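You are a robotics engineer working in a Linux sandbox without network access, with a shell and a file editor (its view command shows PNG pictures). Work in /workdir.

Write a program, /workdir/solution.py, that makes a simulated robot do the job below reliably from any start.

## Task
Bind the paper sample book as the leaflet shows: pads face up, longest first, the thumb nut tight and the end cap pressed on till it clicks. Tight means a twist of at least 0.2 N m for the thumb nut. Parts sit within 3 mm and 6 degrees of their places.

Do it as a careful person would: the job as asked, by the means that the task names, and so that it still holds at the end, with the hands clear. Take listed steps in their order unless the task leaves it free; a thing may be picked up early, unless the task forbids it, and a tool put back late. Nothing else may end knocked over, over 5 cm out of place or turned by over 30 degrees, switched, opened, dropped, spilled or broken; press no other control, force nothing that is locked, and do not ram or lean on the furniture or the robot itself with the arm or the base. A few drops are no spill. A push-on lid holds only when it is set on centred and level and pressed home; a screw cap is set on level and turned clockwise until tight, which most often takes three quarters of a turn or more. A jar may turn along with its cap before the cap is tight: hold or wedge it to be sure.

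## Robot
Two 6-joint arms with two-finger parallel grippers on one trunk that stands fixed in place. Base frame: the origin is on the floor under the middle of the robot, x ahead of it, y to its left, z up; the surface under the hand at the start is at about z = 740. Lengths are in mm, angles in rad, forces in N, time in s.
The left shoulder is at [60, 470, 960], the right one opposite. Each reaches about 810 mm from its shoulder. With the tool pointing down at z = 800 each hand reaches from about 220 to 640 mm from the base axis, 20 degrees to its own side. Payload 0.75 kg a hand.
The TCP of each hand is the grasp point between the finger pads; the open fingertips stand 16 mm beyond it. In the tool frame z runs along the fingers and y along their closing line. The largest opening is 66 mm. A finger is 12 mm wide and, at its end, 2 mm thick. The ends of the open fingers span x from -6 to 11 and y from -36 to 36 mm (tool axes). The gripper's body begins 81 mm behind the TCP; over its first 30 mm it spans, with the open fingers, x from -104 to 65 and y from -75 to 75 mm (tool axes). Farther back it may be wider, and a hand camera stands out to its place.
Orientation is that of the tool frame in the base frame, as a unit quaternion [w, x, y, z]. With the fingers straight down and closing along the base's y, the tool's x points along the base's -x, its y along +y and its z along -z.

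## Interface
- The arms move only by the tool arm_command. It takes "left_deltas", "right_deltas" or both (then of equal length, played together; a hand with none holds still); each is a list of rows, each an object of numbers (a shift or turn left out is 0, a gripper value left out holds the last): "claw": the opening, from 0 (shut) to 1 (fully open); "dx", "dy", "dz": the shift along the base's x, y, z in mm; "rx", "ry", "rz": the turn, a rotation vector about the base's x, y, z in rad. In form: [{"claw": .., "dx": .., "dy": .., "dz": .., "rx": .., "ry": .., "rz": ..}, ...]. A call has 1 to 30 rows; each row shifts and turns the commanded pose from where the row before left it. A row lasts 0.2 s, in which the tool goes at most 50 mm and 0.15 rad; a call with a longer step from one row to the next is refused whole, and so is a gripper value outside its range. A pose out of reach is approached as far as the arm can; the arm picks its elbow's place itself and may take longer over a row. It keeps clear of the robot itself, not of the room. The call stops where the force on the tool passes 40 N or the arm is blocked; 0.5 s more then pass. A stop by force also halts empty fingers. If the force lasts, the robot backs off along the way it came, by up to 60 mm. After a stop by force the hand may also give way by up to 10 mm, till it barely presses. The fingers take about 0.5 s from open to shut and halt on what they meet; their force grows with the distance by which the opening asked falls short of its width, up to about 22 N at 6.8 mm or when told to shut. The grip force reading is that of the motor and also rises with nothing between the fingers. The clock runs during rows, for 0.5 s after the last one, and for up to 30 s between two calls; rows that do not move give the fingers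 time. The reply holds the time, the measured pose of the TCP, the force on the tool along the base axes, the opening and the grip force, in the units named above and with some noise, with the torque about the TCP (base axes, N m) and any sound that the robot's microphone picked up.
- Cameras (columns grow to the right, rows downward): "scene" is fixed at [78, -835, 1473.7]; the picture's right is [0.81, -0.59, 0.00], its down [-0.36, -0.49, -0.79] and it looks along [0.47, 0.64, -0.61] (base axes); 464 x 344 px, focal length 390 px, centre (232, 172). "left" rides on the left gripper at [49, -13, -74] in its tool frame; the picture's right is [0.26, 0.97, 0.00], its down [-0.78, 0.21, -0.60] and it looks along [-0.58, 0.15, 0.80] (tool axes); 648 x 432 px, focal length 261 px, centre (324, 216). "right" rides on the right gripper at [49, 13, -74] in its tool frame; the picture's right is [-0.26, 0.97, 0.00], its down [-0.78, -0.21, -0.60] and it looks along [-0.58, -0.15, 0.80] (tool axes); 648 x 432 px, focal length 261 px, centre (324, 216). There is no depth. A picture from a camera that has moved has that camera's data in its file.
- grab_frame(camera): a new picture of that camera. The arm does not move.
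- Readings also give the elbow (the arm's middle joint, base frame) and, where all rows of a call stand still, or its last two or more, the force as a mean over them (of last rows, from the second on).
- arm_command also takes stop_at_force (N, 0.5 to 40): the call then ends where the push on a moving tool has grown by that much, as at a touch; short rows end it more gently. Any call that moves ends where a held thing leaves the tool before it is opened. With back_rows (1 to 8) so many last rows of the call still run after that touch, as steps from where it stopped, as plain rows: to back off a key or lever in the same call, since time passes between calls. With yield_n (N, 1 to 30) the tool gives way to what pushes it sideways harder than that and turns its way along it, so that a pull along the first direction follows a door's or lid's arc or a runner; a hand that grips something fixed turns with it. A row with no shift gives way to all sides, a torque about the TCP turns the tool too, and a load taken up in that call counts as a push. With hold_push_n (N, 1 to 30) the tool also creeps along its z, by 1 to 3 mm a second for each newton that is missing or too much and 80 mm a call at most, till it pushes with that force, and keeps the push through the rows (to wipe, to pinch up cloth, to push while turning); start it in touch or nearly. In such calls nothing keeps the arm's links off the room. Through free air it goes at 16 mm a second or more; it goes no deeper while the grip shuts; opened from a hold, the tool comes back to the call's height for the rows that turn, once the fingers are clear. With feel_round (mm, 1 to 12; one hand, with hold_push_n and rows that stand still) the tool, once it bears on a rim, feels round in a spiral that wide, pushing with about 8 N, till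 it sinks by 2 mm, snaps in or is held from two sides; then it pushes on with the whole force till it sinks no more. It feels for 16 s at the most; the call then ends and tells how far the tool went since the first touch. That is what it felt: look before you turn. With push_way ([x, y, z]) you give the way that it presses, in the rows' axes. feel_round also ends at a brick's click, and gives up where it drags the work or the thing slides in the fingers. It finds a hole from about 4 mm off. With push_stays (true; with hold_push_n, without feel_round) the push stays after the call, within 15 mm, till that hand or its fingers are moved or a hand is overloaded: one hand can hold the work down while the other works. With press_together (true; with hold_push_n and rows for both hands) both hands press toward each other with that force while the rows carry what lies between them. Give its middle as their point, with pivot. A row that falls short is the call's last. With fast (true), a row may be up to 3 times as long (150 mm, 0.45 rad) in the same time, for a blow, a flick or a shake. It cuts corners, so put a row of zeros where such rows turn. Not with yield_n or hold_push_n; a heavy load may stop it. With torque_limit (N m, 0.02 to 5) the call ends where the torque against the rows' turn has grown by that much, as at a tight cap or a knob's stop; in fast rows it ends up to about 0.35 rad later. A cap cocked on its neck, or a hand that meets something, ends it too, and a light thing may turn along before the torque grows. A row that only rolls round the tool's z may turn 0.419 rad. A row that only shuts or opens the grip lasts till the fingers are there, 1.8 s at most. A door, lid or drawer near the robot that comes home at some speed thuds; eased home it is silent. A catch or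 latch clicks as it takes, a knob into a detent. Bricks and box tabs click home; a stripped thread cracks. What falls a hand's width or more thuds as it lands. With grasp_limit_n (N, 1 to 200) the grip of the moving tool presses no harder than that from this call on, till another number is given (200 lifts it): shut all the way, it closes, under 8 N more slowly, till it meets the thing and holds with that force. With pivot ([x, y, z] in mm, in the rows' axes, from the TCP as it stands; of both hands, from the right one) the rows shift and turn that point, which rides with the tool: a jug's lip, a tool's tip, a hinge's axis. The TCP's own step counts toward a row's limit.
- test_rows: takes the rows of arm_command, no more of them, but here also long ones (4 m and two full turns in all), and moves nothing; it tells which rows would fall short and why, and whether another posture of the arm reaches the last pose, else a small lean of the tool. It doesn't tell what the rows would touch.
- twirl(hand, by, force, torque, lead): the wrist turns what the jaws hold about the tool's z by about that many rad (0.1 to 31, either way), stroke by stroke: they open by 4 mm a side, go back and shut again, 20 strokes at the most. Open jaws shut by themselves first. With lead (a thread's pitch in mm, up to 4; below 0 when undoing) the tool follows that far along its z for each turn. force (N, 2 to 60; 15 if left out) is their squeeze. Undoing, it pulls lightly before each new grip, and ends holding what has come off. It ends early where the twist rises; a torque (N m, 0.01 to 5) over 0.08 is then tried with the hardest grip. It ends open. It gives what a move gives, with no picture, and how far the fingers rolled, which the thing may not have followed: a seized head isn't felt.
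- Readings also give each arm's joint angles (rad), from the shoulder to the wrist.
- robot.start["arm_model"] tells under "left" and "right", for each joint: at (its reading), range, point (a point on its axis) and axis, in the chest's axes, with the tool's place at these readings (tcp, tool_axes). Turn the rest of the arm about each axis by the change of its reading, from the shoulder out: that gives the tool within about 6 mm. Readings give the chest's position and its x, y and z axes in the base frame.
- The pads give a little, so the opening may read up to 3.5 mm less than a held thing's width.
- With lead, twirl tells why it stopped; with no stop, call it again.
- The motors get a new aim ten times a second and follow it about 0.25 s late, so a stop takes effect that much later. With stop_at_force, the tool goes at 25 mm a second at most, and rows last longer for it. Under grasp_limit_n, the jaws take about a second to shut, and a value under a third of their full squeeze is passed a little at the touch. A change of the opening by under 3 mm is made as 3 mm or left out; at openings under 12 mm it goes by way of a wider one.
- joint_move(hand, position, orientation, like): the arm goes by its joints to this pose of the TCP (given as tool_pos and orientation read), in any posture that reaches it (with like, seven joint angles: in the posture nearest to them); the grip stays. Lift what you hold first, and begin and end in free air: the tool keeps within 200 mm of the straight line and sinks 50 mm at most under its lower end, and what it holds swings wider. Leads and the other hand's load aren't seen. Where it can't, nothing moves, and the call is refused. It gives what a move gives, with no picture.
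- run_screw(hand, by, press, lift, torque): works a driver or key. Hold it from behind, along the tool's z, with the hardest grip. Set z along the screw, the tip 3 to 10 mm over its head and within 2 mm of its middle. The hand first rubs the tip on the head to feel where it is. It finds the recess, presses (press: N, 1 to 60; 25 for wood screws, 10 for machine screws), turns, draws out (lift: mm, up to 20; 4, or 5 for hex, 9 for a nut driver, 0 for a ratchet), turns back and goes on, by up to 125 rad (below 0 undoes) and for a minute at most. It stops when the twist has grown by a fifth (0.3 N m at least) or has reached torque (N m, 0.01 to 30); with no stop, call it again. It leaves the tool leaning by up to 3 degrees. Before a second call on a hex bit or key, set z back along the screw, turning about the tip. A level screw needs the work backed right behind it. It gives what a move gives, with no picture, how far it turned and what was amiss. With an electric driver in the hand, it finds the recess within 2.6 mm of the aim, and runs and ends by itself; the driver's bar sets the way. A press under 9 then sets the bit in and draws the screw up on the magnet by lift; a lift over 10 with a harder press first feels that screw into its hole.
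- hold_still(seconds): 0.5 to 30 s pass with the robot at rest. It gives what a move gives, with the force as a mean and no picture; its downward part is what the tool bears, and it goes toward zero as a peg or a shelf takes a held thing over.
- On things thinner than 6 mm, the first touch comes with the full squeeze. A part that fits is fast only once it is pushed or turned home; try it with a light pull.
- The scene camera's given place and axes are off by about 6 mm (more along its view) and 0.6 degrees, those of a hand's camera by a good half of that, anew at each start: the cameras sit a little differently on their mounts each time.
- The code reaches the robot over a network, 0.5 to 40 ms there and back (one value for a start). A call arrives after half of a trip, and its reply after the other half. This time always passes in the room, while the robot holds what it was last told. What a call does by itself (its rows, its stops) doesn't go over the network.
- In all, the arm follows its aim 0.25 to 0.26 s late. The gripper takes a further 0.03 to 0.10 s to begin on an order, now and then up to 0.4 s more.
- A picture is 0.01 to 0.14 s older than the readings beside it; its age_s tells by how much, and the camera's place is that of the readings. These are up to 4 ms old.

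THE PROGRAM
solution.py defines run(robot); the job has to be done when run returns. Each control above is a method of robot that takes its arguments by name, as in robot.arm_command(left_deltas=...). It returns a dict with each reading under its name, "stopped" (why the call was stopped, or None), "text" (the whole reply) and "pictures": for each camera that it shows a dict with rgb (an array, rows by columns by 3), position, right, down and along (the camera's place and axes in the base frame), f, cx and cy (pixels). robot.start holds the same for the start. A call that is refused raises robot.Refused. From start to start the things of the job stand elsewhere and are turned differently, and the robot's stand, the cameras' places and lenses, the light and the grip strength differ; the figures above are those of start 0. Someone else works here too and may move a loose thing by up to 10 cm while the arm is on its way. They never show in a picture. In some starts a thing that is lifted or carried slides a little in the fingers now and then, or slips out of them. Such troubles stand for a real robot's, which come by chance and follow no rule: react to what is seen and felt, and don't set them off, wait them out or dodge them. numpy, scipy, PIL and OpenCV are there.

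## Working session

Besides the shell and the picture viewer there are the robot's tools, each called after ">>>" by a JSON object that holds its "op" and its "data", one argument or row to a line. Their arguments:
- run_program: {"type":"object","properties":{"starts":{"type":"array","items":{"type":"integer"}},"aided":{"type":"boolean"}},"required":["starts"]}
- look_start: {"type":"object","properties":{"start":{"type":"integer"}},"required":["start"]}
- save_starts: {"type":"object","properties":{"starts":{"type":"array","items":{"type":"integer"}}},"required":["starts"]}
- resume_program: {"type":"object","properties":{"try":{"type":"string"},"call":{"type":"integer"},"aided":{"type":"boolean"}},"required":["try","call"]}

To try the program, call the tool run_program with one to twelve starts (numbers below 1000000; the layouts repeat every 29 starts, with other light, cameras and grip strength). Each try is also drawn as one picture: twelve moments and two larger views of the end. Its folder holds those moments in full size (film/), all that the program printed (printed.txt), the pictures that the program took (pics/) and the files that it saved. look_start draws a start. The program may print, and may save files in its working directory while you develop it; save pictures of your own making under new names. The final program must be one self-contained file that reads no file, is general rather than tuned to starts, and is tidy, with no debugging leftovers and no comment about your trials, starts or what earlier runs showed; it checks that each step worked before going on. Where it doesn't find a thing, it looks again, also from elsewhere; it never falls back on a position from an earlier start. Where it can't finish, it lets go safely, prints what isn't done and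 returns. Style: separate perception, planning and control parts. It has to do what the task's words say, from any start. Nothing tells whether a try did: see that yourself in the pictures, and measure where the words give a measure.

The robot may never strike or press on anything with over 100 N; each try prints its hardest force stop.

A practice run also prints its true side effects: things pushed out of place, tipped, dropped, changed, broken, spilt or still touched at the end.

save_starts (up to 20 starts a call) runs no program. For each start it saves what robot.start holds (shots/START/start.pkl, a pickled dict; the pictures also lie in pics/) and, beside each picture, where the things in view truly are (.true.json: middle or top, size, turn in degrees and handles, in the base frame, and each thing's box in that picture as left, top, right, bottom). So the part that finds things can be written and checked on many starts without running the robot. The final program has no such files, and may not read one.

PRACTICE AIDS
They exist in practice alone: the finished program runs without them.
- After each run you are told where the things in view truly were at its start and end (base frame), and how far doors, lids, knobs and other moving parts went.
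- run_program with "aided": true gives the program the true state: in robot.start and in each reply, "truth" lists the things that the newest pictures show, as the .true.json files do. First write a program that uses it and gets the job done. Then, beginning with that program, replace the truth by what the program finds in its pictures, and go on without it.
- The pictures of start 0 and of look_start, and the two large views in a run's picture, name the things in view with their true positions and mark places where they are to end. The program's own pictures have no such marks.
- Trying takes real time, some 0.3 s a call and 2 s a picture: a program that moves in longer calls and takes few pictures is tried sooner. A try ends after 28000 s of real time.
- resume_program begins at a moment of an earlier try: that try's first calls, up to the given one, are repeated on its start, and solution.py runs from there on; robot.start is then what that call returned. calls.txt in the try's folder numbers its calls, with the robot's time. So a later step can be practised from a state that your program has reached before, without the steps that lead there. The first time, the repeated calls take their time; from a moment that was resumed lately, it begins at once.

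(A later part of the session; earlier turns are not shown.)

```bash
cd /workdir && wc -l src/*.py dev/trace.py && cat mk.sh && cat src/p10*.py src/p20*.py
```

```text
  177 src/p10_geometry.py
  157 src/p20_things.py
  350 src/p30_perception.py
  112 src/p40_world.py
   92 src/p45_eyes.py
  316 src/p50_planning.py
  137 src/p60_control.py
  343 src/p70_task.py
  105 dev/trace.py
 1789 total
#!/bin/bash
cd /workdir; cat src/p*.py dev/trace.py $1 > solution.py; python3 -m py_compile solution.py; python3 -m pyflakes solution.py 2>/dev/null | head
"""Binds the paper sample book: pads, cover and clamp plate on the posts, then nut and end cap."""

import copy
from dataclasses import dataclass
from itertools import product

import cv2
import numpy as np
from scipy.spatial.transform import Rotation

# =============================================================================
# Geometry.  Lengths in mm, angles in rad, poses as 4 x 4 matrices.
# =============================================================================

UP = np.array([0.0, 0.0, 1.0])


def rotation(vector):
    return cv2.Rodrigues(np.array(vector, float))[0]


def pose(turn=None, place=(0.0, 0.0, 0.0)):
    T = np.eye(4)
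    if turn is not None:
        T[:3, :3] = turn
    T[:3, 3] = place
    return T


def shift(x=0.0, y=0.0, z=0.0):
    return pose(None, (x, y, z))


def spin(axis, angle):
    """Turn(s) about coordinate axis 0, 1 or 2; angle may be an array."""
    angle = np.asarray(angle, float)
    T = np.zeros(angle.shape + (4, 4))
    i, j = (axis + 1) % 3, (axis + 2) % 3
    T[..., axis, axis] = T[..., 3, 3] = 1.0
    T[..., i, i] = T[..., j, j] = np.cos(angle)
    T[..., j, i] = np.sin(angle)
    T[..., i, j] = -T[..., j, i]
    return T


def level(x, y, z, yaw):
    return shift(x, y, z) @ spin(2, yaw)


def from_axes(axes, place):
    """Pose from three axes that are only nearly orthonormal."""
    u, _, vt = np.linalg.svd(np.transpose(axes))
    return pose(u @ vt, place)


def inverse(T):
    out = np.zeros_like(T)
    R = np.swapaxes(T[..., :3, :3], -1, -2)
    out[..., :3, :3] = R
    out[..., :3, 3] = -(R @ T[..., :3, 3:])[..., 0]
    out[..., 3, 3] = 1.0
    return out


def carry(T, points):
    return points @ T[:3, :3].T + T[:3, 3]


def heading(T):
    return np.arctan2(T[..., 1, 0], T[..., 0, 0])


def slope(T):
    """Angle between a pose's z axis and the vertical."""
    return float(np.arccos(np.clip(T[2, 2], -1.0, 1.0)))


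def wrap(angle):
    return (angle + np.pi) % (2 * np.pi) - np.pi


def length(v):
    return np.linalg.norm(v, axis=-1)


def unit(v):
    return v / np.maximum(length(v), 1e-9)[..., None]


def difference(A, B):
    """Shift and rotation vector, in the base's axes, that take pose B to pose A."""
    turn = Rotation.from_matrix(A[:3, :3] @ B[:3, :3].T).as_rotvec()
    return np.r_[A[:3, 3] - B[:3, 3], turn]


def nudged(T, step):
    """Inverse of difference: pose T shifted and turned in the base's axes."""
    return pose(rotation(step[3:]) @ T[:3, :3], T[:3, 3] + step[:3])


def blend(A, B, share):
    return nudged(A, difference(B, A) * share)


class Chain:
    """Kinematics of one arm: waist, shoulder, elbow and a roll-pitch-roll wrist.

    Joint angles are those of the right arm; the left arm's readings are mirrored into them.
    """

    JOINTS = [0, 1, 3, 4, 5, 6]
    AXES = (2, 1, 1, 2, 1, 2)

    def __init__(self, model, chest):
        points = np.array(model["point"])[self.JOINTS] + chest[2] * UP
        mirror = np.sign(model["axis"][0][2])
        self.signs = np.array([mirror, 1, 1, mirror, 1, mirror])
        self.limits = np.array(model["range"])[self.JOINTS]
        self.zero = np.zeros(6)
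        self.base = shift(*points[1])
        upper = points[2] - points[1]
        self.upper = length(upper)
        self.fore = length(points[4] - points[2])
        self.hand = shift(z=length(model["tcp"] + chest[2] * UP - points[4]))
        at = self.angles(model["at"])
        self.crook = np.arctan2(upper[0] * np.cos(at[0]) + upper[1] * np.sin(at[0]), upper[2]) - at[1]

    def angles(self, reading):
        return np.array(reading)[self.JOINTS] * self.signs

    def reading(self, q):
        return np.insert(q * self.signs, 2, 0.0).tolist()

    def corrected(self, errors):
        """This arm with errors in its joints' zeros, its base, its links and its hand."""
        other = copy.copy(self)
        other.zero = errors[:6]
        other.base = nudged(self.base, errors[6:12])
        other.upper, other.fore = self.upper + errors[12], self.fore + errors[13]
        other.hand = self.hand @ nudged(np.eye(4), errors[14:20] + errors[20:26])
        return other

    def frames(self, q):
        """Frames of the six joints and of the tool."""
        links = [np.eye(4)] * 6
        links[2] = shift(self.upper * np.sin(self.crook), 0.0, self.upper * np.cos(self.crook))
        links[3] = shift(z=self.fore)
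        T, out = self.base, []
        for link, axis, angle in zip(links, self.AXES, q + self.zero):
            T = T @ link @ spin(axis, angle)
            out.append(T)
        return out + [T @ self.hand]

    def tool(self, q):
        return self.frames(q)[-1]

    def jacobian(self, q):
        frames = self.frames(q)
        axes = np.array([F[:3, k] for F, k in zip(frames, self.AXES)])
        levers = frames[-1][:3, 3] - np.array([F[:3, 3] for F in frames[:6]])
        return np.vstack([np.cross(axes, levers).T, axes.T])

    def solve(self, T):
        """Elbow-up joint angles for tool pose(s) T, and how much reach (mm) is left over."""
        T = inverse(self.base) @ T @ inverse(self.hand)
        wrist = T[..., :3, 3]
        a, b = self.upper, self.fore
        span = np.clip(length(wrist), 50.0, a + b - 0.01)
        bend = np.arccos((span * span - a * a - b * b) / (2 * a * b))
        lift = np.arctan2(b * np.sin(bend), a + b * np.cos(bend))
        waist = np.arctan2(wrist[..., 1], wrist[..., 0])
        shoulder = np.arctan2(length(wrist[..., :2]), wrist[..., 2]) - lift - self.crook
        elbow = bend + self.crook
        W = inverse(spin(2, waist) @ spin(1, shoulder + elbow)) @ T
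        q = np.stack([waist, shoulder, elbow, np.arctan2(W[..., 1, 2], W[..., 0, 2]),
                      np.arccos(np.clip(W[..., 2, 2], -1, 1)), np.arctan2(W[..., 2, 1], -W[..., 2, 0])], axis=-1)
        return wrap(q - self.zero), a + b - length(wrist)


# =============================================================================
# The things of the job, as the leaflet shows them.  A part's frame lies on its
# underside at its first hole, with x toward its far end.  The stand's frame
# lies on its base at the tall post, so a bound part is just raised from there.
# =============================================================================

TABLE = 740.0
REST = TABLE + 12.0
POST_PITCH = 28.0
BASE = 14.0
TALL_POST = 100.0
SHORT_POST = 73.0
WORK_AREA = np.array([[230.0, -760.0], [810.0, 540.0]])


@dataclass(frozen=True)
class Colour:
    """Log ratios red/green and green/blue and a range of brightness, all relative to the table's."""
    red: float
    yellow: float
    spread: float
    darkest: float = 0.15
    lightest: float = 4.0
    glint: "Colour" = None

    def likeness(self, rgb):
        rgb = rgb + 0.024
        off = np.hypot(np.log(rgb[..., 0] / rgb[..., 1]) - self.red, np.log(rgb[..., 1] / rgb[..., 2]) - self.yellow)
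        light = rgb.mean(axis=-1)
        like = 1.0 / (1.0 + (off / self.spread) ** 4 + (self.darkest / light) ** 8 + (light / self.lightest) ** 8)
        return np.maximum(like, self.glint.likeness(rgb)) if self.glint else like


BLACK = Colour(0.0, 0.0, 0.25, 0.0, 0.5)
BRASS = Colour(0.26, 1.05, 0.28, 0.1, glint=Colour(0.1, 0.6, 0.45, 1.05))
STEEL = Colour(0.0, 0.0, 0.2, 0.1)
WOOD = Colour(0.24, 0.3, 0.12, 0.12)
BARE = Colour(0.0, 0.0, 0.06, 0.42)


class Solid:
    """An upright prism on the x axis: a box, or a rod where no width is given."""

    def __init__(self, colour, back, front, bottom, top, width=None, bevel=0.0, trust=1.0):
        self.colour, self.round, self.bevel = colour, width is None, bevel
        half = (front - back if self.round else width) / 2
        self.low, self.high = np.array([back, -half, bottom]), np.array([front, half, top])
        self.middle = (self.low + self.high) / 2
        if self.round:
            self.normals = circle(int(np.clip(3 * half, 16, 36)))
            self.rim = self.middle * [1, 1, 0] + half * self.normals
            self.weights = np.full(len(self.rim), trust)
        else:
            corners = np.array([[back, -half, 0], [front, -half, 0], [front, half, 0], [back, half, 0]])
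            sides = [np.linspace(a, b, int(length(b - a) / 3) + 4)[1:-1] for a, b in zip(corners, np.roll(corners, -1, 0))]
            self.rim = np.vstack(sides)
            counts = np.array([len(side) for side in sides])
            self.normals = np.repeat([[0.0, -1, 0], [1, 0, 0], [0, 1, 0], [-1, 0, 0]], counts, axis=0)
            self.weights = trust * np.repeat(np.minimum(1.0, 18.0 / counts), counts)  # a side's samples share errors

    def skin(self):
        """Points that stand for it as an obstacle: its top, and the axis of a tall one."""
        axis = np.linspace(self.middle * [1, 1, 0], self.middle * [1, 1, 0] + self.high[2] * UP, 12)
        if self.round:
            return np.vstack([self.rim[::2] + self.high[2] * UP, axis])
        xs, ys = (np.linspace(a, b, int((b - a) / 9) + 2) for a, b in zip(self.low[:2], self.high[:2]))
        return np.array(list(product(xs, ys, [self.high[2]])))

    def outside(self, points):
        """How far points lie outside this solid's box."""
        return np.maximum(self.low - points, points - self.high).max(axis=-1)

    def hides(self, eye, points):
        """Which points lie behind or in this solid's box, seen from the eye."""
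        way = points - eye
        way = np.where(np.abs(way) < 1e-6, 1e-6, way)
        a, b = (self.low - eye) / way, (self.high - eye) / way
        enter, leave = np.minimum(a, b).max(axis=1), np.maximum(a, b).min(axis=1)
        return (enter < leave) & (enter < 1.0 - 1.0 / length(way)) & (leave > 0.0)


def circle(count):
    angles = np.arange(count) * 2 * np.pi / count
    return np.c_[np.cos(angles), np.sin(angles), np.zeros(count)]


@dataclass(eq=False)
class Thing:
    name: str
    solids: list
    holes: tuple = ()
    bore: float = 3.45
    labelled: bool = False

    @property
    def body(self):
        return self.solids[0]

    @property
    def is_stand(self):
        return len(self.solids) > 1

    @property
    def size(self):
        return self.body.high - self.body.low

    def twin(self, T, like):
        """Of the poses in which a round or symmetric thing looks as at T, the one nearest to another."""
        turn = heading(inverse(T) @ like)
        if not self.body.round:
            turn = np.pi * np.round(turn / np.pi)
        return T @ shift(self.body.middle[0]) @ spin(2, turn) @ shift(-self.body.middle[0])

    def face(self):
        """Points on the plain part of its top."""
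        body = self.body
        if body.round:
            return 0.6 * body.rim + body.high[2] * UP
        xs = np.arange(body.low[0] + 4.0, body.high[0] - (14.0 if self.labelled else 3.0), 6.0)
        return np.array([[x, y * body.high[1], body.high[2]] for x in xs for y in (-0.88, -0.5, 0.5, 0.88)])


def slab(name, colour, long, width=48.0, thick=7.0, labelled=True):
    return Thing(name, [Solid(colour, -14.0, long - 14.0, 0.0, thick, width)], (0.0, POST_PITCH), labelled=labelled)


STAND = Thing("stand", [Solid(BLACK, -24.9, 165.4, -BASE, 0.0, 69.7, bevel=0.5),
                        Solid(STEEL, -3.0, 3.0, 0.0, TALL_POST, bevel=0.1),
                        Solid(STEEL, POST_PITCH - 3.0, POST_PITCH + 3.0, 0.0, SHORT_POST, bevel=0.1)])
PLATE = slab("clamp plate", BRASS, 56.0, 26.0, 6.0, labelled=False)
SLABS = [slab("white pad", Colour(-0.01, -0.075, 0.04, 0.5), 168.0),
         slab("pink pad", Colour(0.28, -0.18, 0.13), 157.0),
         slab("yellow pad", Colour(0.01, 0.64, 0.17), 146.0),
         slab("blue pad", Colour(-0.24, -0.28, 0.15), 135.0),
         slab("green pad", Colour(-0.32, 0.32, 0.14), 124.0),
         slab("orange pad", Colour(0.40, 0.64, 0.17), 113.0),
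         slab("purple pad", Colour(0.21, -0.44, 0.14), 102.0),
         slab("cream pad", Colour(0.05, 0.14, 0.07, 0.5), 91.0),
         slab("red pad", Colour(0.89, 0.04, 0.25, 0.1), 80.0),
         slab("cover board", BLACK, 70.0, thick=5.0),
         PLATE]
NUT = Thing("thumb nut", [Solid(BRASS, -13.0, 13.0, 0.0, 14.0)], (0.0,), bore=3.0)
CAP = Thing("end cap", [Solid(BLACK, -7.5, 7.5, 0.0, 16.0, bevel=3.0)])
POST = Thing("post", [Solid(STEEL, -3.0, 3.0, 0.0, 14.0)])  # the piece by which the stand is dragged
PARTS = SLABS + [NUT, CAP]
THINGS = [STAND] + PARTS
SEATS = dict(zip(SLABS + [NUT], np.cumsum([0.0] + [part.size[2] for part in SLABS])))
SEATS[CAP] = TALL_POST - 10.0


def loaded_stand(top):
    """The stand as it looks with a part uppermost; that part has some play on the posts."""
    (back, _, _), (front, half, thick) = top.body.low, top.body.high
    solid = Solid(top.body.colour, back, front, SEATS[top], SEATS[top] + thick, 2 * half, trust=0.15)
    return Thing(STAND.name, STAND.solids + [solid])
```

```bash
cd /workdir && cat src/p70*.py
```

```text
# =============================================================================
# The job: each step is tried, checked, and tried again where it went wrong.
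# =============================================================================

PARKED = {"left": shift(290.0, 500.0, 1000.0) @ DOWN, "right": shift(290.0, -500.0, 1000.0) @ DOWN}
THREAD_LEAD = 2.0


class Stuck(Exception):
    """The job cannot go on."""


class Binder:
    def __init__(self, robot):
        start = robot.start
        self.robot = robot
        self.world = World({hand: Chain(start["arm_model"][hand], start["chest position"]) for hand in PARKED})
        self.arms = {hand: Arm(robot, hand, self.world) for hand in PARKED}
        self.eyes = Eyes(robot, self.world, self.arms)
        self.planner = Planner(self.world, self.eyes)

    # ----- getting about -----

    def travel(self, arm, tool):
        for q in self.planner.path(arm, arm.chain.solve(tool)[0]):
            if not arm.swing(q):
                return False
        return True

    def park(self, arm):
        if length(arm.tool()[:3, 3] - PARKED[arm.hand][:3, 3]) > 60.0:
            self.travel(arm, PARKED[arm.hand])

    def use(self, hand):
        """The arm to work with, once the other is out of its way."""
        for arm in self.arms.values():
            if arm.hand != hand:
                self.park(arm)
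        return self.arms[hand]

    def let_go(self, arm, opening=FULL_OPENING):
        arm.set_opening(opening)
        arm.held = None

    # ----- finding things -----

    def sweep(self, wanted, shifted=0.0, whole=False):
        """Looks over the table, strip by strip, till the wanted things are found."""
        taken = []
        for hand, tool in self.planner.sweep(shifted):
            arm = self.use(hand)
            self.travel(arm, tool)
            picture = self.eyes.picture(arm)
            for thing in THINGS:
                if thing not in self.eyes.bound:
                    self.eyes.locate(arm, picture, thing, strict=True)
            taken.append((arm, arm.q, picture))
            if not whole and all(thing in self.world.poses for thing in wanted):
                break
        for arm, q, picture in taken:
            picture.camera = arm.chain.tool(q) @ self.world.mounts[arm.hand]
            self.eyes.floor.note(picture)

    def find(self, thing):
        for shifted in (0.0, 60.0, -45.0):
            if thing not in self.world.poses:
                self.sweep([thing], shifted)
        if thing not in self.world.poses:
            raise Stuck(f"the {thing.name} is nowhere to be seen")

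    def inspect(self, arm, thing, near=None):
        """Looks closely at a thing, and from farther off if it is not where it was; gives the picture."""
        if arm.opening < FULL_OPENING - 5.0:
            arm.set_opening(FULL_OPENING)
        tried = []
        for wide in (False, True, True):
            views = [T for T in self.planner.views(arm, thing, near, wide=wide)
                     if all(length(difference(T, other)[3:]) > 0.9 for other in tried)]
            if views:
                tried += views[:wide]
                self.travel(arm, views[0])
                picture = self.eyes.picture(arm)
                if self.eyes.locate(arm, picture, thing, strict=wide):
                    return picture
        self.world.forget(thing)
        return None

    # ----- moving things -----

    def bring_stand(self):
        """Makes sure that a hand reaches the posts."""
        for _ in range(5):
            self.find(STAND)
            if any(self.planner.can_bind(hand, self.world.poses[STAND]) for hand in self.arms):
                return
            plan = self.planner.drag()
            if plan is None:
                break
            arm = self.use(plan[0])
            if self.inspect(arm, STAND, plan[1]):
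                plan = self.planner.drag()
                if plan and plan[0] == arm.hand:
                    self.drag_stand(arm, *plan[1:])
        raise Stuck("the stand's posts are out of reach")

    def drag_stand(self, arm, tool, step, end):
        arm.set_opening(24.0)
        self.travel(arm, backed(tool, HOVER))
        arm.move(tool, 50.0)
        arm.set_opening(0.0)
        arm.move(shift(*step) @ arm.tool(), 40.0, free=False)
        arm.set_opening(24.0)
        arm.move(backed(arm.tool(), HOVER), free=False)
        self.world.put(STAND, end, [5.0, 5.0, 1.0, 0.01, 0.01, 0.15])
        self.inspect(arm, STAND)

    def pull(self, part):
        """Draws a part that lies too far off nearer, with the fingertips on its top."""
        plan = self.planner.pull(part)
        if plan is None:
            raise Stuck(f"the {part.name} is out of reach")
        arm = self.use(plan[0])
        plan = self.inspect(arm, part, plan[1]) and self.planner.pull(part)
        if plan and plan[0] == arm.hand:
            _, tool, step = plan
            arm.set_opening(20.0)
            self.travel(arm, shift(z=25.0) @ tool)
            arm.move(shift(z=8.0) @ tool, 50.0)
            arm.move(shift(z=-2.5) @ tool, 30.0, free=False)
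            arm.move(shift(*step - 2.5 * UP) @ tool, 40.0, free=False)
            arm.move(shift(z=30.0) @ arm.tool(), free=False)
            self.world.put(part, shift(*step) @ self.world.poses[part], [8.0, 8.0, 1.0, 0.01, 0.01, 0.1])
            self.inspect(arm, part)

    def pick(self, part, route):
        """Takes up a part after a last look at it; gives the route that then holds."""
        arm = self.use(route.hand)
        picture = self.inspect(arm, part, self.world.poses[part] @ route.grasp.tool)
        for _ in range(3):
            route = picture and self.planner.route(part, [arm.hand], picture.rails(), route.grasp)
            if not route:
                return None
            tool = self.world.poses[part] @ route.grasp.tool
            gap = difference(backed(tool, HOVER), arm.tool())
            if length(gap[:3]) < 25.0 and length(gap[3:]) < 0.2:
                break
            self.travel(arm, backed(tool, HOVER))
            closer = self.eyes.picture(arm)
            if not self.eyes.locate(arm, closer, part):
                break
            picture = closer
        if route.grasp.opening < arm.opening - 3.0:
            arm.set_opening(route.grasp.opening)
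        arm.move(backed(tool, 14.0))
        for _ in range(3):
            miss = arm.move(backed(tool, 7.0), 40.0)
            if length(miss[:2]) < 2.0:
                break
        arm.move(tool, 30.0, free=False)
        if (arm.tool() - tool)[2, 3] > 1.0:
            self.lower(arm, (arm.tool() - tool)[2, 3])
        arm.set_opening(0.0)
        arm.held = part
        arm.grip = inverse(arm.tool()) @ self.world.poses[part] @ route.grasp.tool @ inverse(route.grasp.held)
        arm.grip[1, 3] = inverse(route.grasp.held)[1, 3]
        lay = self.world.poses[part]
        self.world.forget(part)
        if abs(arm.opening + 1.0 - route.grasp.width) < 3.5:
            arm.move(self.planner.lifted(arm), free=False)
            if self.holds(arm) and (self.eyes.measure_grip(arm, self.eyes.picture(arm)) or part is CAP):
                return route
            if self.holds(arm):
                arm.move(tool, 40.0, free=False)
        self.let_go(arm, route.grasp.opening)
        arm.move(backed(tool, HOVER), free=False)
        self.world.put(part, lay, [8.0] * 3 + [0.1] * 3)
        return None

    def holds(self, arm):
        return arm.opening > min(arm.held.size[:2]) - 5.0

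    def lose(self, arm):
        """The part has left the fingers, so it lies somewhere under the hand."""
        part, below = arm.held, arm.tool() @ arm.grip
        self.let_go(arm)
        self.world.put(part, level(*below[:2, 3], TABLE, heading(below)), World.UNKNOWN)

    def put_down(self, arm, spot):
        part = arm.held
        self.travel(arm, shift(z=35.0) @ spot @ inverse(arm.grip))
        if not self.holds(arm):
            return self.lose(arm)
        self.eyes.measure_grip(arm, self.eyes.picture(arm))
        arm.move(shift(z=10.0) @ spot @ inverse(arm.grip))
        arm.move(shift(z=0.3) @ spot @ inverse(arm.grip), 30.0, free=False)
        self.world.put(part, arm.tool() @ arm.grip, [3.0] * 3 + [0.03] * 3)
        self.let_go(arm, min(FULL_OPENING, arm.opening + 20.0))
        arm.move(backed(arm.tool(), HOVER), free=False)

    # ----- binding -----

    def over_posts(self, arm, height, aside=(0.0, 0.0)):
        """The tool pose that has the held part in line with the posts, at a height over the base."""
        seat = self.world.poses[STAND] @ shift(*aside, height)
        if arm.held.body.round:
            tool = self.planner.upright(arm.hand, seat[:3, 3], 0.0)
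            return tool @ shift(*-arm.grip[:3, 3])
        return seat @ inverse(arm.grip)

    def offset(self, arm):
        """The held part's pose in the stand's frame."""
        return inverse(self.world.poses[STAND]) @ arm.tool() @ arm.grip

    def aim(self, arm):
        """Sees the stand and the held part in one picture, from just beside the posts."""
        tools = np.array([self.over_posts(arm, TALL_POST + high, far * way[:2])
                          for high in (22.0, 36.0) for far in (14.0, 28.0, 45.0) for way in circle(8)])
        for tool in self.planner.views(arm, STAND, self.over_posts(arm, TALL_POST), tools)[:3]:
            self.travel(arm, tool)
            if not self.holds(arm):
                return False
            picture = self.eyes.picture(arm)
            self.eyes.measure_grip(arm, picture)
            before = self.world.poses[STAND]
            if self.eyes.locate(arm, picture, STAND):
                return length(self.world.poses[STAND][:3, 3] - before[:3, 3]) < 20.0 or self.aim(arm)
        return False

    def line_up(self, arm):
        """Brings the held part to where a turn of the shoulder alone sets it on the tall post."""
        goal, hole = self.over_posts(arm, TALL_POST), arm.grip[:3, 3]
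        q = arm.chain.solve(goal)[0]
        q[1] += 8.0 / arm.chain.jacobian(q)[2, 1]
        arm.move(arm.chain.tool(q), 60.0)
        for allowed in np.linspace(0.5, 1.0, 5):
            wrist = arm.turns_to(goal, hole) * [0, 0, 0, 1, 1, 1]
            miss = length(arm.chain.jacobian(arm.q)[:3] @ wrist)
            if miss > 3.5 or self.offset(arm)[2, 3] < TALL_POST + 2.5:
                arm.move(arm.chain.tool(q), 30.0)
            elif miss > allowed:
                arm.turn(wrist)
            else:
                break

    def lower(self, arm, drop, speed=20.0):
        """Lowers the tool by the shoulder alone."""
        arm.turn(np.eye(6)[1] * -drop / arm.chain.jacobian(arm.q)[2, 1], speed, free=False)

    def reached(self, arm, height):
        """Looks whether the held part has got down to a height over the stand's base."""
        self.world.loosen(STAND, [0.7, 0.7, 0.0, 0.0, 0.0, 0.01])
        self.eyes.measure_grip(arm, self.eyes.picture(arm))
        return self.offset(arm)[2, 3] < height + 2.2

    def mount(self, arm):
        """Gets the held part's hole onto the tall post."""
        for _ in range(5):
            if not self.aim(arm):
                return False
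            self.line_up(arm)
            self.lower(arm, self.offset(arm)[2, 3] - TALL_POST + 4.5)
            if self.reached(arm, TALL_POST - 4.5):
                return True
            arm.wiggle((3, 4), 0.012, 4.0)
            if self.reached(arm, TALL_POST - 4.5):
                return True
            arm.move(shift(z=18.0) @ arm.tool(), free=False)
        return False

    def thread(self, arm, part):
        """Brings a pad, the cover or the plate down both posts."""
        if not self.mount(arm):
            return False
        bottom = release_height(part)
        for k in range(6):
            arm.move(self.over_posts(arm, SHORT_POST + 4.0), 50.0, free=False)
            arm.move(self.over_posts(arm, max(SHORT_POST - 5.0, bottom - 1.0)), 20.0, free=False)
            if self.reached(arm, max(SHORT_POST - 5.0, bottom - 1.0)):
                break
        arm.move(self.over_posts(arm, bottom), 50.0, free=False)
        self.let_go(arm, min(FULL_OPENING, arm.opening + 20.0))
        self.eyes.bound[part] = shift(z=SEATS[part])
        arm.move(shift(z=TALL_POST + 15.0 - bottom) @ arm.tool(), 150.0, free=False)
        return self.check_seat(arm, part)

    def check_seat(self, arm, part):
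        """Looks whether the part that was just let go lies in its place on the stand."""
        picture = self.inspect(arm, STAND)
        if picture:
            seat = self.world.poses[STAND] @ self.eyes.bound[part]
            sighting = picture.fit(part, seat, [2.0] * 3 + [0.03] * 3, self.eyes.screens(part, arm))
            if sighting and sighting.fair:
                miss = difference(sighting.pose, seat)
                if length(miss[:2]) < 2.0 and abs(miss[2]) < 5.0 and length(miss[3:]) < 0.08:
                    return True
        del self.eyes.bound[part]
        return False

    def screw_on(self, arm, part):
        raise Stuck("no nut yet")

    def press_on(self, arm, part):
        raise Stuck("no cap yet")

    def bind(self, part):
        fit = {NUT: self.screw_on, CAP: self.press_on}.get(part, self.thread)
        for _ in range(12):
            self.bring_stand()
            self.find(part)
            route = self.planner.route(part, list(self.arms))
            if route is None:
                self.pull(part)
                continue
            route = self.pick(part, route)
            if route is None:
                continue
            arm = self.arms[route.hand]
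            if route.spot is not None:
                self.put_down(arm, route.spot)
            elif fit(arm, part):
                return
            elif arm.held and not self.holds(arm):
                self.lose(arm)
            elif arm.held:
                raise Stuck("set aside")
        raise Stuck(f"the {part.name} would not go on")

    def work(self):
        self.sweep(THINGS, whole=True)
        for part in PARTS:
            self.bind(part)


def run(robot):
    binder = Binder(robot)
    try:
        binder.work()
    except Stuck as trouble:
        print("Not done:", trouble)
    for arm in binder.arms.values():
        binder.park(arm)
```

```bash
cd /workdir && cat src/p60*.py dev/trace.py
```

```text
# =============================================================================
# Control: one soft arm, moved to true poses with its joints' friction made up for.
# =============================================================================

ROW_TIME = 0.2
# Per joint: how far the command lies beyond the joint at rest, and the half width of its friction band.
FRICTION = np.array([[0.0, 2.5], [-20.0, 18.0], [-5.0, 4.5], [0.0, 3.0], [-3.0, 3.5], [0.0, 3.0]]) * 1e-3
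SLIP = np.array([1.5, 2.0, 3.5, 3.0, 3.5, 3.0]) * 1e-3  # how far from that a joint may come to rest


class Arm:
    def __init__(self, robot, hand, world):
        self.robot, self.hand, self.world = robot, hand, world
        self.nominal = world.nominal[hand]
        self.held, self.grip = None, None  # the part in the fingers and its pose in the tool frame
        self.lag = FRICTION.copy()
        self.lag_doubt = np.array([np.diag(d) ** 2 for d in ([2, 1], [8, 4], [4, 1.5], [2, 1], [3, 1], [2, 1])]) * 1e-6
        self.read(robot.start)
        self.command, self.synced = self.nominal.tool(self.q), False

    def read(self, reply):
        w, x, y, z = reply[self.hand + "_orientation"]
        read = pose(Rotation.from_quat([x, y, z, w]).as_matrix(), reply[self.hand + "_tool_pos"])
        self.q = self.angles_at(read, self.nominal.angles(reply[self.hand + "_joint angles"]), 0.0006)
        self.opening = reply[self.hand + "_grip_width"]
        self.reply = reply

    def angles_at(self, read, q, doubt):
        """Joint angles that best agree with both a read tool pose and rougher angles."""
        weights = np.repeat([1 / 0.15, 1 / 0.0007], 3)
        A = np.vstack([self.nominal.jacobian(q) * weights[:, None], np.eye(6) / doubt])
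        b = np.r_[difference(read, self.nominal.tool(q)) * weights, np.zeros(6)]
        return q + np.linalg.lstsq(A, b, rcond=None)[0]

    @property
    def chain(self):
        return self.world.chain(self.hand)

    def tool(self):
        return self.chain.tool(self.q)

    def aim(self, q, way):
        return q + self.lag[:, 0] + way * self.lag[:, 1]

    def learn(self, aim, way):
        """Updates the friction model from where a free move has ended."""
        for j, doubt in enumerate(self.lag_doubt):
            doubt += np.diag([0.0005, 0.0]) ** 2
            if way[j]:
                h = np.array([1.0, way[j]])
                variance = h @ doubt @ h + SLIP[j] ** 2
                surprise = np.clip(aim[j] - self.q[j] - h @ self.lag[j], -3.0 * variance ** 0.5, 3.0 * variance ** 0.5)
                gain = doubt @ h / variance
                self.lag[j] += gain * surprise
                doubt -= np.outer(gain, h @ doubt)
        self.lag[:, 1] = np.clip(self.lag[:, 1], 0.4 * FRICTION[:, 1], 2.0 * FRICTION[:, 1])

    def swing(self, q, splits=2):
        """Goes by the joints to a posture; this also sets the commanded pose anew."""
        way = np.where(np.abs(q - self.q) > 0.02, np.sign(q - self.q), 0.0)
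        aim = np.clip(self.aim(q, way), *self.nominal.limits.T)
        command, far = self.nominal.tool(aim), np.abs(q - self.q)[1:3].sum()
        x, y, z, w = Rotation.from_matrix(command[:3, :3]).as_quat().tolist()
        try:
            self.read(self.robot.joint_move(hand=self.hand, position=command[:3, 3].tolist(), orientation=[w, x, y, z],
                                            like=self.nominal.reading(aim)))
        except self.robot.Refused:
            if not splits:
                raise
            return self.swing((self.q + q) / 2, splits - 1) and self.swing(q, splits - 1)
        self.synced = not self.reply["stopped"]
        self.command = command if self.synced else self.nominal.tool(self.q)
        self.lag_doubt[:, 0, 0] += (0.5 * SLIP) ** 2
        self.lag_doubt[1] += (0.015 * far) ** 2 * np.array([[1.0, -0.7], [-0.7, 1.0]])
        return self.synced

    def move(self, goal, speed=80.0, free=True, **options):
        """Moves the tool along a straight line; free tells that it should touch nothing."""
        chain, start = self.chain, self.tool()
        gap = difference(goal, start)
        count = int(max(length(gap[:3]), 200.0 * length(gap[3:])) / (speed * ROW_TIME)) + 1
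        self.follow([chain.solve(blend(start, goal, (k + 1) / count))[0] for k in range(count)], free, **options)
        return difference(self.tool(), goal)

    def turn(self, turns, speed=30.0, free=True):
        """Turns some joints and leaves the others to their friction, which is the finest way to move."""
        count = int(length(self.chain.jacobian(self.q)[:3] @ turns) / (speed * ROW_TIME)) + 1
        self.follow(list(np.linspace(self.q, self.q + turns, count + 1)[1:]), free)

    def wiggle(self, joints, size, press):
        """Rocks joints of the wrist round their present angles while the shoulder presses the tool down."""
        q = self.q - np.eye(6)[1] * press / self.chain.jacobian(self.q)[2, 1]
        phases = np.linspace(0.0, 4 * np.pi, 13)[1:]
        postures = np.tile(q, (len(phases) + 1, 1))
        for k, joint in enumerate(joints):
            postures[:-1, joint] += size * phases / phases[-1] * np.cos(phases - k * np.pi / 2)
        self.follow(list(postures), False, sense=np.eye(6)[1])

    def turns_to(self, goal, point):
        """Turns of the shoulder and the wrist that put a point of the tool, and its roll, as at a goal pose."""
        chain, q, joints = self.chain, self.q.copy(), [1, 3, 4, 5]
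        for _ in range(3):
            tool, J = chain.tool(q), chain.jacobian(q)
            J[:3] += np.cross(J[3:].T, tool[:3, :3] @ point).T
            miss = np.r_[carry(goal, point) - carry(tool, point), difference(goal, tool)[5]]
            q[joints] += np.linalg.solve(J[[0, 1, 2, 5]][:, joints], miss)
        return q - self.q

    def follow(self, postures, free, sense=0.0, **options):
        """Goes through postures, one a row; sense tells which way joints that stay are to push."""
        steps = np.diff([self.q] + postures, axis=0)
        ways = np.where(np.abs(steps) > 3e-4 / len(steps), np.sign(steps), sense)
        aims = [self.aim(self.q, 0.8 * ways[0])] + [self.aim(q, way) for q, way in zip(postures, ways)]
        rows = []
        for aim in aims:
            command = self.nominal.tool(aim)
            step = difference(command, self.command)
            parts = int(max(length(step[:3]) / 49.0, length(step[3:]) / 0.148)) + 1
            rows += [dict(zip(("dx", "dy", "dz", "rx", "ry", "rz"), (step / parts).tolist()))] * parts
            self.command = command
        ended = self.send(rows + [{"dz": 0.0}], **options)
        if ended and free and self.synced and self.nominal.solve(self.command)[1] > 20.0:
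            self.learn(aims[-1], ways[-1])

    def send(self, rows, **options):
        """Plays rows; tells whether all of them ran."""
        for first in range(0, len(rows), 30):
            self.read(self.robot.arm_command(**{self.hand + "_deltas": rows[first:first + 30]}, **options))
            if self.reply["stopped"]:
                self.command, self.synced = self.nominal.tool(self.q), False
                return False
        return True

    def set_opening(self, opening):
        self.send([{"claw": float(np.clip(opening / FULL_OPENING, 0.0, 1.0))}])


# ---- development only ----
import pickle as _pickle, time as _time, functools as _ft, traceback as _tb
np.set_printoptions(precision=2,suppress=True,linewidth=200)
class Recorder:
    def __init__(s,robot):
        s._r=robot; s.start=robot.start; s.Refused=robot.Refused; s.log=[('start',{},robot.start,0.)]; s.t=0; s.notes=[]; s.moves=[]
    def __getattr__(s,name):
        f=getattr(s._r,name)
        def call(**kw):
            try: r=f(**kw)
            except s.Refused as e:
                s.log.append((name,kw,'refused: '+str(e),0)); note('REFUSED',name,str(e)[:150]); raise
            s.log.append((name,kw,r,_time.process_time())); s.t=r.get('time_s',s.t)
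            ex=[l for l in r.get('text','').split('\n') if l and not l.startswith(('left','right','chest','time','stops so','truth'))]
            if ex and name!='grab_frame': note('!',name,*ex)
            return r
        return call
_R=None;_depth=[0]
def note(*a):
    _R.notes.append(f"{_R.t:6.1f} #{len(_R.log)-1:<4d}"+' '*_depth[0]+' '.join(_f(x) for x in a))
def _f(x):
    if isinstance(x,Thing): return x.name.split()[0]
    if isinstance(x,Arm): return x.hand[0].upper()
    if isinstance(x,Route): return f"route[{x.hand} c{x.cost:.1f} {_g(x.grasp)} {'' if x.spot is None else _f(x.spot)}]"
    if isinstance(x,Sighting): return f"sh{x.share:.2f} sc{x.score:.2f} sp{x.spill:.2f} mk{x.marks:.2f}"
    if isinstance(x,Picture): return 'pic'
    if isinstance(x,np.ndarray) and x.shape==(4,4): return f"({x[0,3]:.1f},{x[1,3]:.1f},{x[2,3]:.1f} y{np.degrees(heading(x)):.1f} s{np.degrees(min(slope(x),np.pi-slope(x))):.1f})"
    if isinstance(x,float): return f"{x:.2f}"
    if isinstance(x,(list,tuple)): return '['+' '.join(_f(y) for y in x[:5])+']'
    return str(x)
def _g(g):
    d=-g.tool[:3,2];return f"x{g.tool[0,3]:.0f} lean{np.degrees(np.arcsin(g.tool[2,0])):.0f} turn{np.degrees(np.arctan2(-g.tool[0,1],g.tool[1,1])):.0f} w{g.width:.0f}"
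def _wrap(cls,name,after=None,enter=True):
    f=getattr(cls,name,None)
    if f is None: return
    def g(self,*a,**k):
        if enter: note('>',name,*a)
        _depth[0]+=1
        try: r=f(self,*a,**k)
        finally: _depth[0]-=1
        x=after(self,r,*a,**k) if after else [r]
        if x is not None and (after or r is not None): note('<',name,*x)
        return r
    setattr(cls,name,g)
_D=np.array([1,1,1,57.3,57.3,57.3])
for _n in 'bind sweep inspect drag_stand pull pick lose put_down aim thread check_seat screw_on press_on set_aside turn_over reseat restore_stand final_check tighten'.split(): _wrap(Binder,_n)
_wrap(Binder,'line_up',lambda s,r,arm,*a,**k:[difference(s.offset(arm),np.eye(4))*_D],False)
_wrap(Binder,'reached',lambda s,r,arm,h,*a,**k:[h,r,difference(s.offset(arm),np.eye(4))*_D if arm.held else ''],False)
_tn=Arm.turn
def _tn2(s,turns,*a,**k):
    q=s.q;_tn(s,turns,*a,**k);note('turn',(turns*1e3).round(1),'err',((s.q-q-turns)*1e3).round(1),s.chain.jacobian(q)[:3]@(s.q-q-turns))
Arm.turn=_tn2
import io as _io,os as _os
class _P(_pickle.Pickler):
    def persistent_id(s,o):
        if isinstance(o,Thing): return 'T'+o.name
        if isinstance(o,Recorder): return 'R'
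        if isinstance(o,Planner): return 'P'
        if isinstance(o,type) and globals().get(o.__name__) is o and o.__module__==World.__module__: return 'C'+o.__name__
class _U(_pickle.Unpickler):
    def persistent_load(s,i): return _R if i=='R' else None if i=='P' else globals()[i[1:]] if i[0]=='C' else {t.name:t for t in THINGS+[POST]}[i[1:]]
    def find_class(s,m,n): return globals()[n] if n in('World','Arm','Eyes','Chain','Floor','Route','Grasp') else super().find_class(m,n)
def checkpoint(B,name):
    b=_io.BytesIO();_P(b).dump(dict(vars(B)));import zlib;open(f'cp_{name}.pkl','wb').write(zlib.compress(b.getvalue(),1));note('checkpoint',name)
def restore(path):
    B=Binder.__new__(Binder);vars(B).update(_U(_io.BytesIO(__import__('zlib').decompress(open(path,'rb').read()))).load());B.planner=Planner(B.world,B.eyes);return B
_bd=Binder.bind
def _bd2(s,part):
    if part not in s.eyes.bound: checkpoint(s,part.name.split()[0])
    return _bd(s,part)
Binder.bind=_bd2
_wrap(World,'observe',lambda s,r,hand,th,g:[hand[0],th,g,s.poses[th]],False)
_wrap(Arm,'set_opening',lambda s,r,o:[s,float(o),s.opening] if o==0 else None,False)
_wrap(Arm,'move',lambda s,r,goal,*a,**k:[s,goal,r*_D,s.reply[s.hand+'_force']],False)
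_mg=Eyes.measure_grip
def _mg2(s,arm,pic,*a,**k):
    g0=arm.grip;r=_mg(s,arm,pic,*a,**k);note('grip',r,difference(inverse(g0)@arm.grip,np.eye(4))*_D,'tip',carry(inverse(arm.grip),FINGERTIP));return r
Eyes.measure_grip=_mg2
_ln=Arm.learn
def _ln2(s,aim,way):
    _R.moves.append((s.hand,len(_R.log)-1,s._before,aim,way,s.q,s.lag.copy()));_ln(s,aim,way)
Arm.learn=_ln2
_fo=Arm.follow
def _fo2(s,*a,**k):
    s._before=s.q;return _fo(s,*a,**k)
Arm.follow=_fo2
_wrap(Arm,'wiggle')
_ft0=Picture.fit
def _ft2(s,thing,guess,spread,screens):
    r=_ft0(s,thing,guess,spread,screens)
    if _VERBOSE and r: note('  fit',thing,r,r.pose)
    return r
_VERBOSE=False
Picture.fit=_ft2
_run=run
def run(robot):
    global _R
    _R=Recorder(robot)
    try: _run(_R)
    except Exception: note(_tb.format_exc());print(_tb.format_exc()[-600:])
    finally:
        open('notes.txt','w').write('\n'.join(_R.notes)+'\n')
        _pickle.dump(_R.log,open('log.pkl','wb'));_pickle.dump(_R.moves,open('moves.pkl','wb'));print('cpu',round(_time.process_time()))
```

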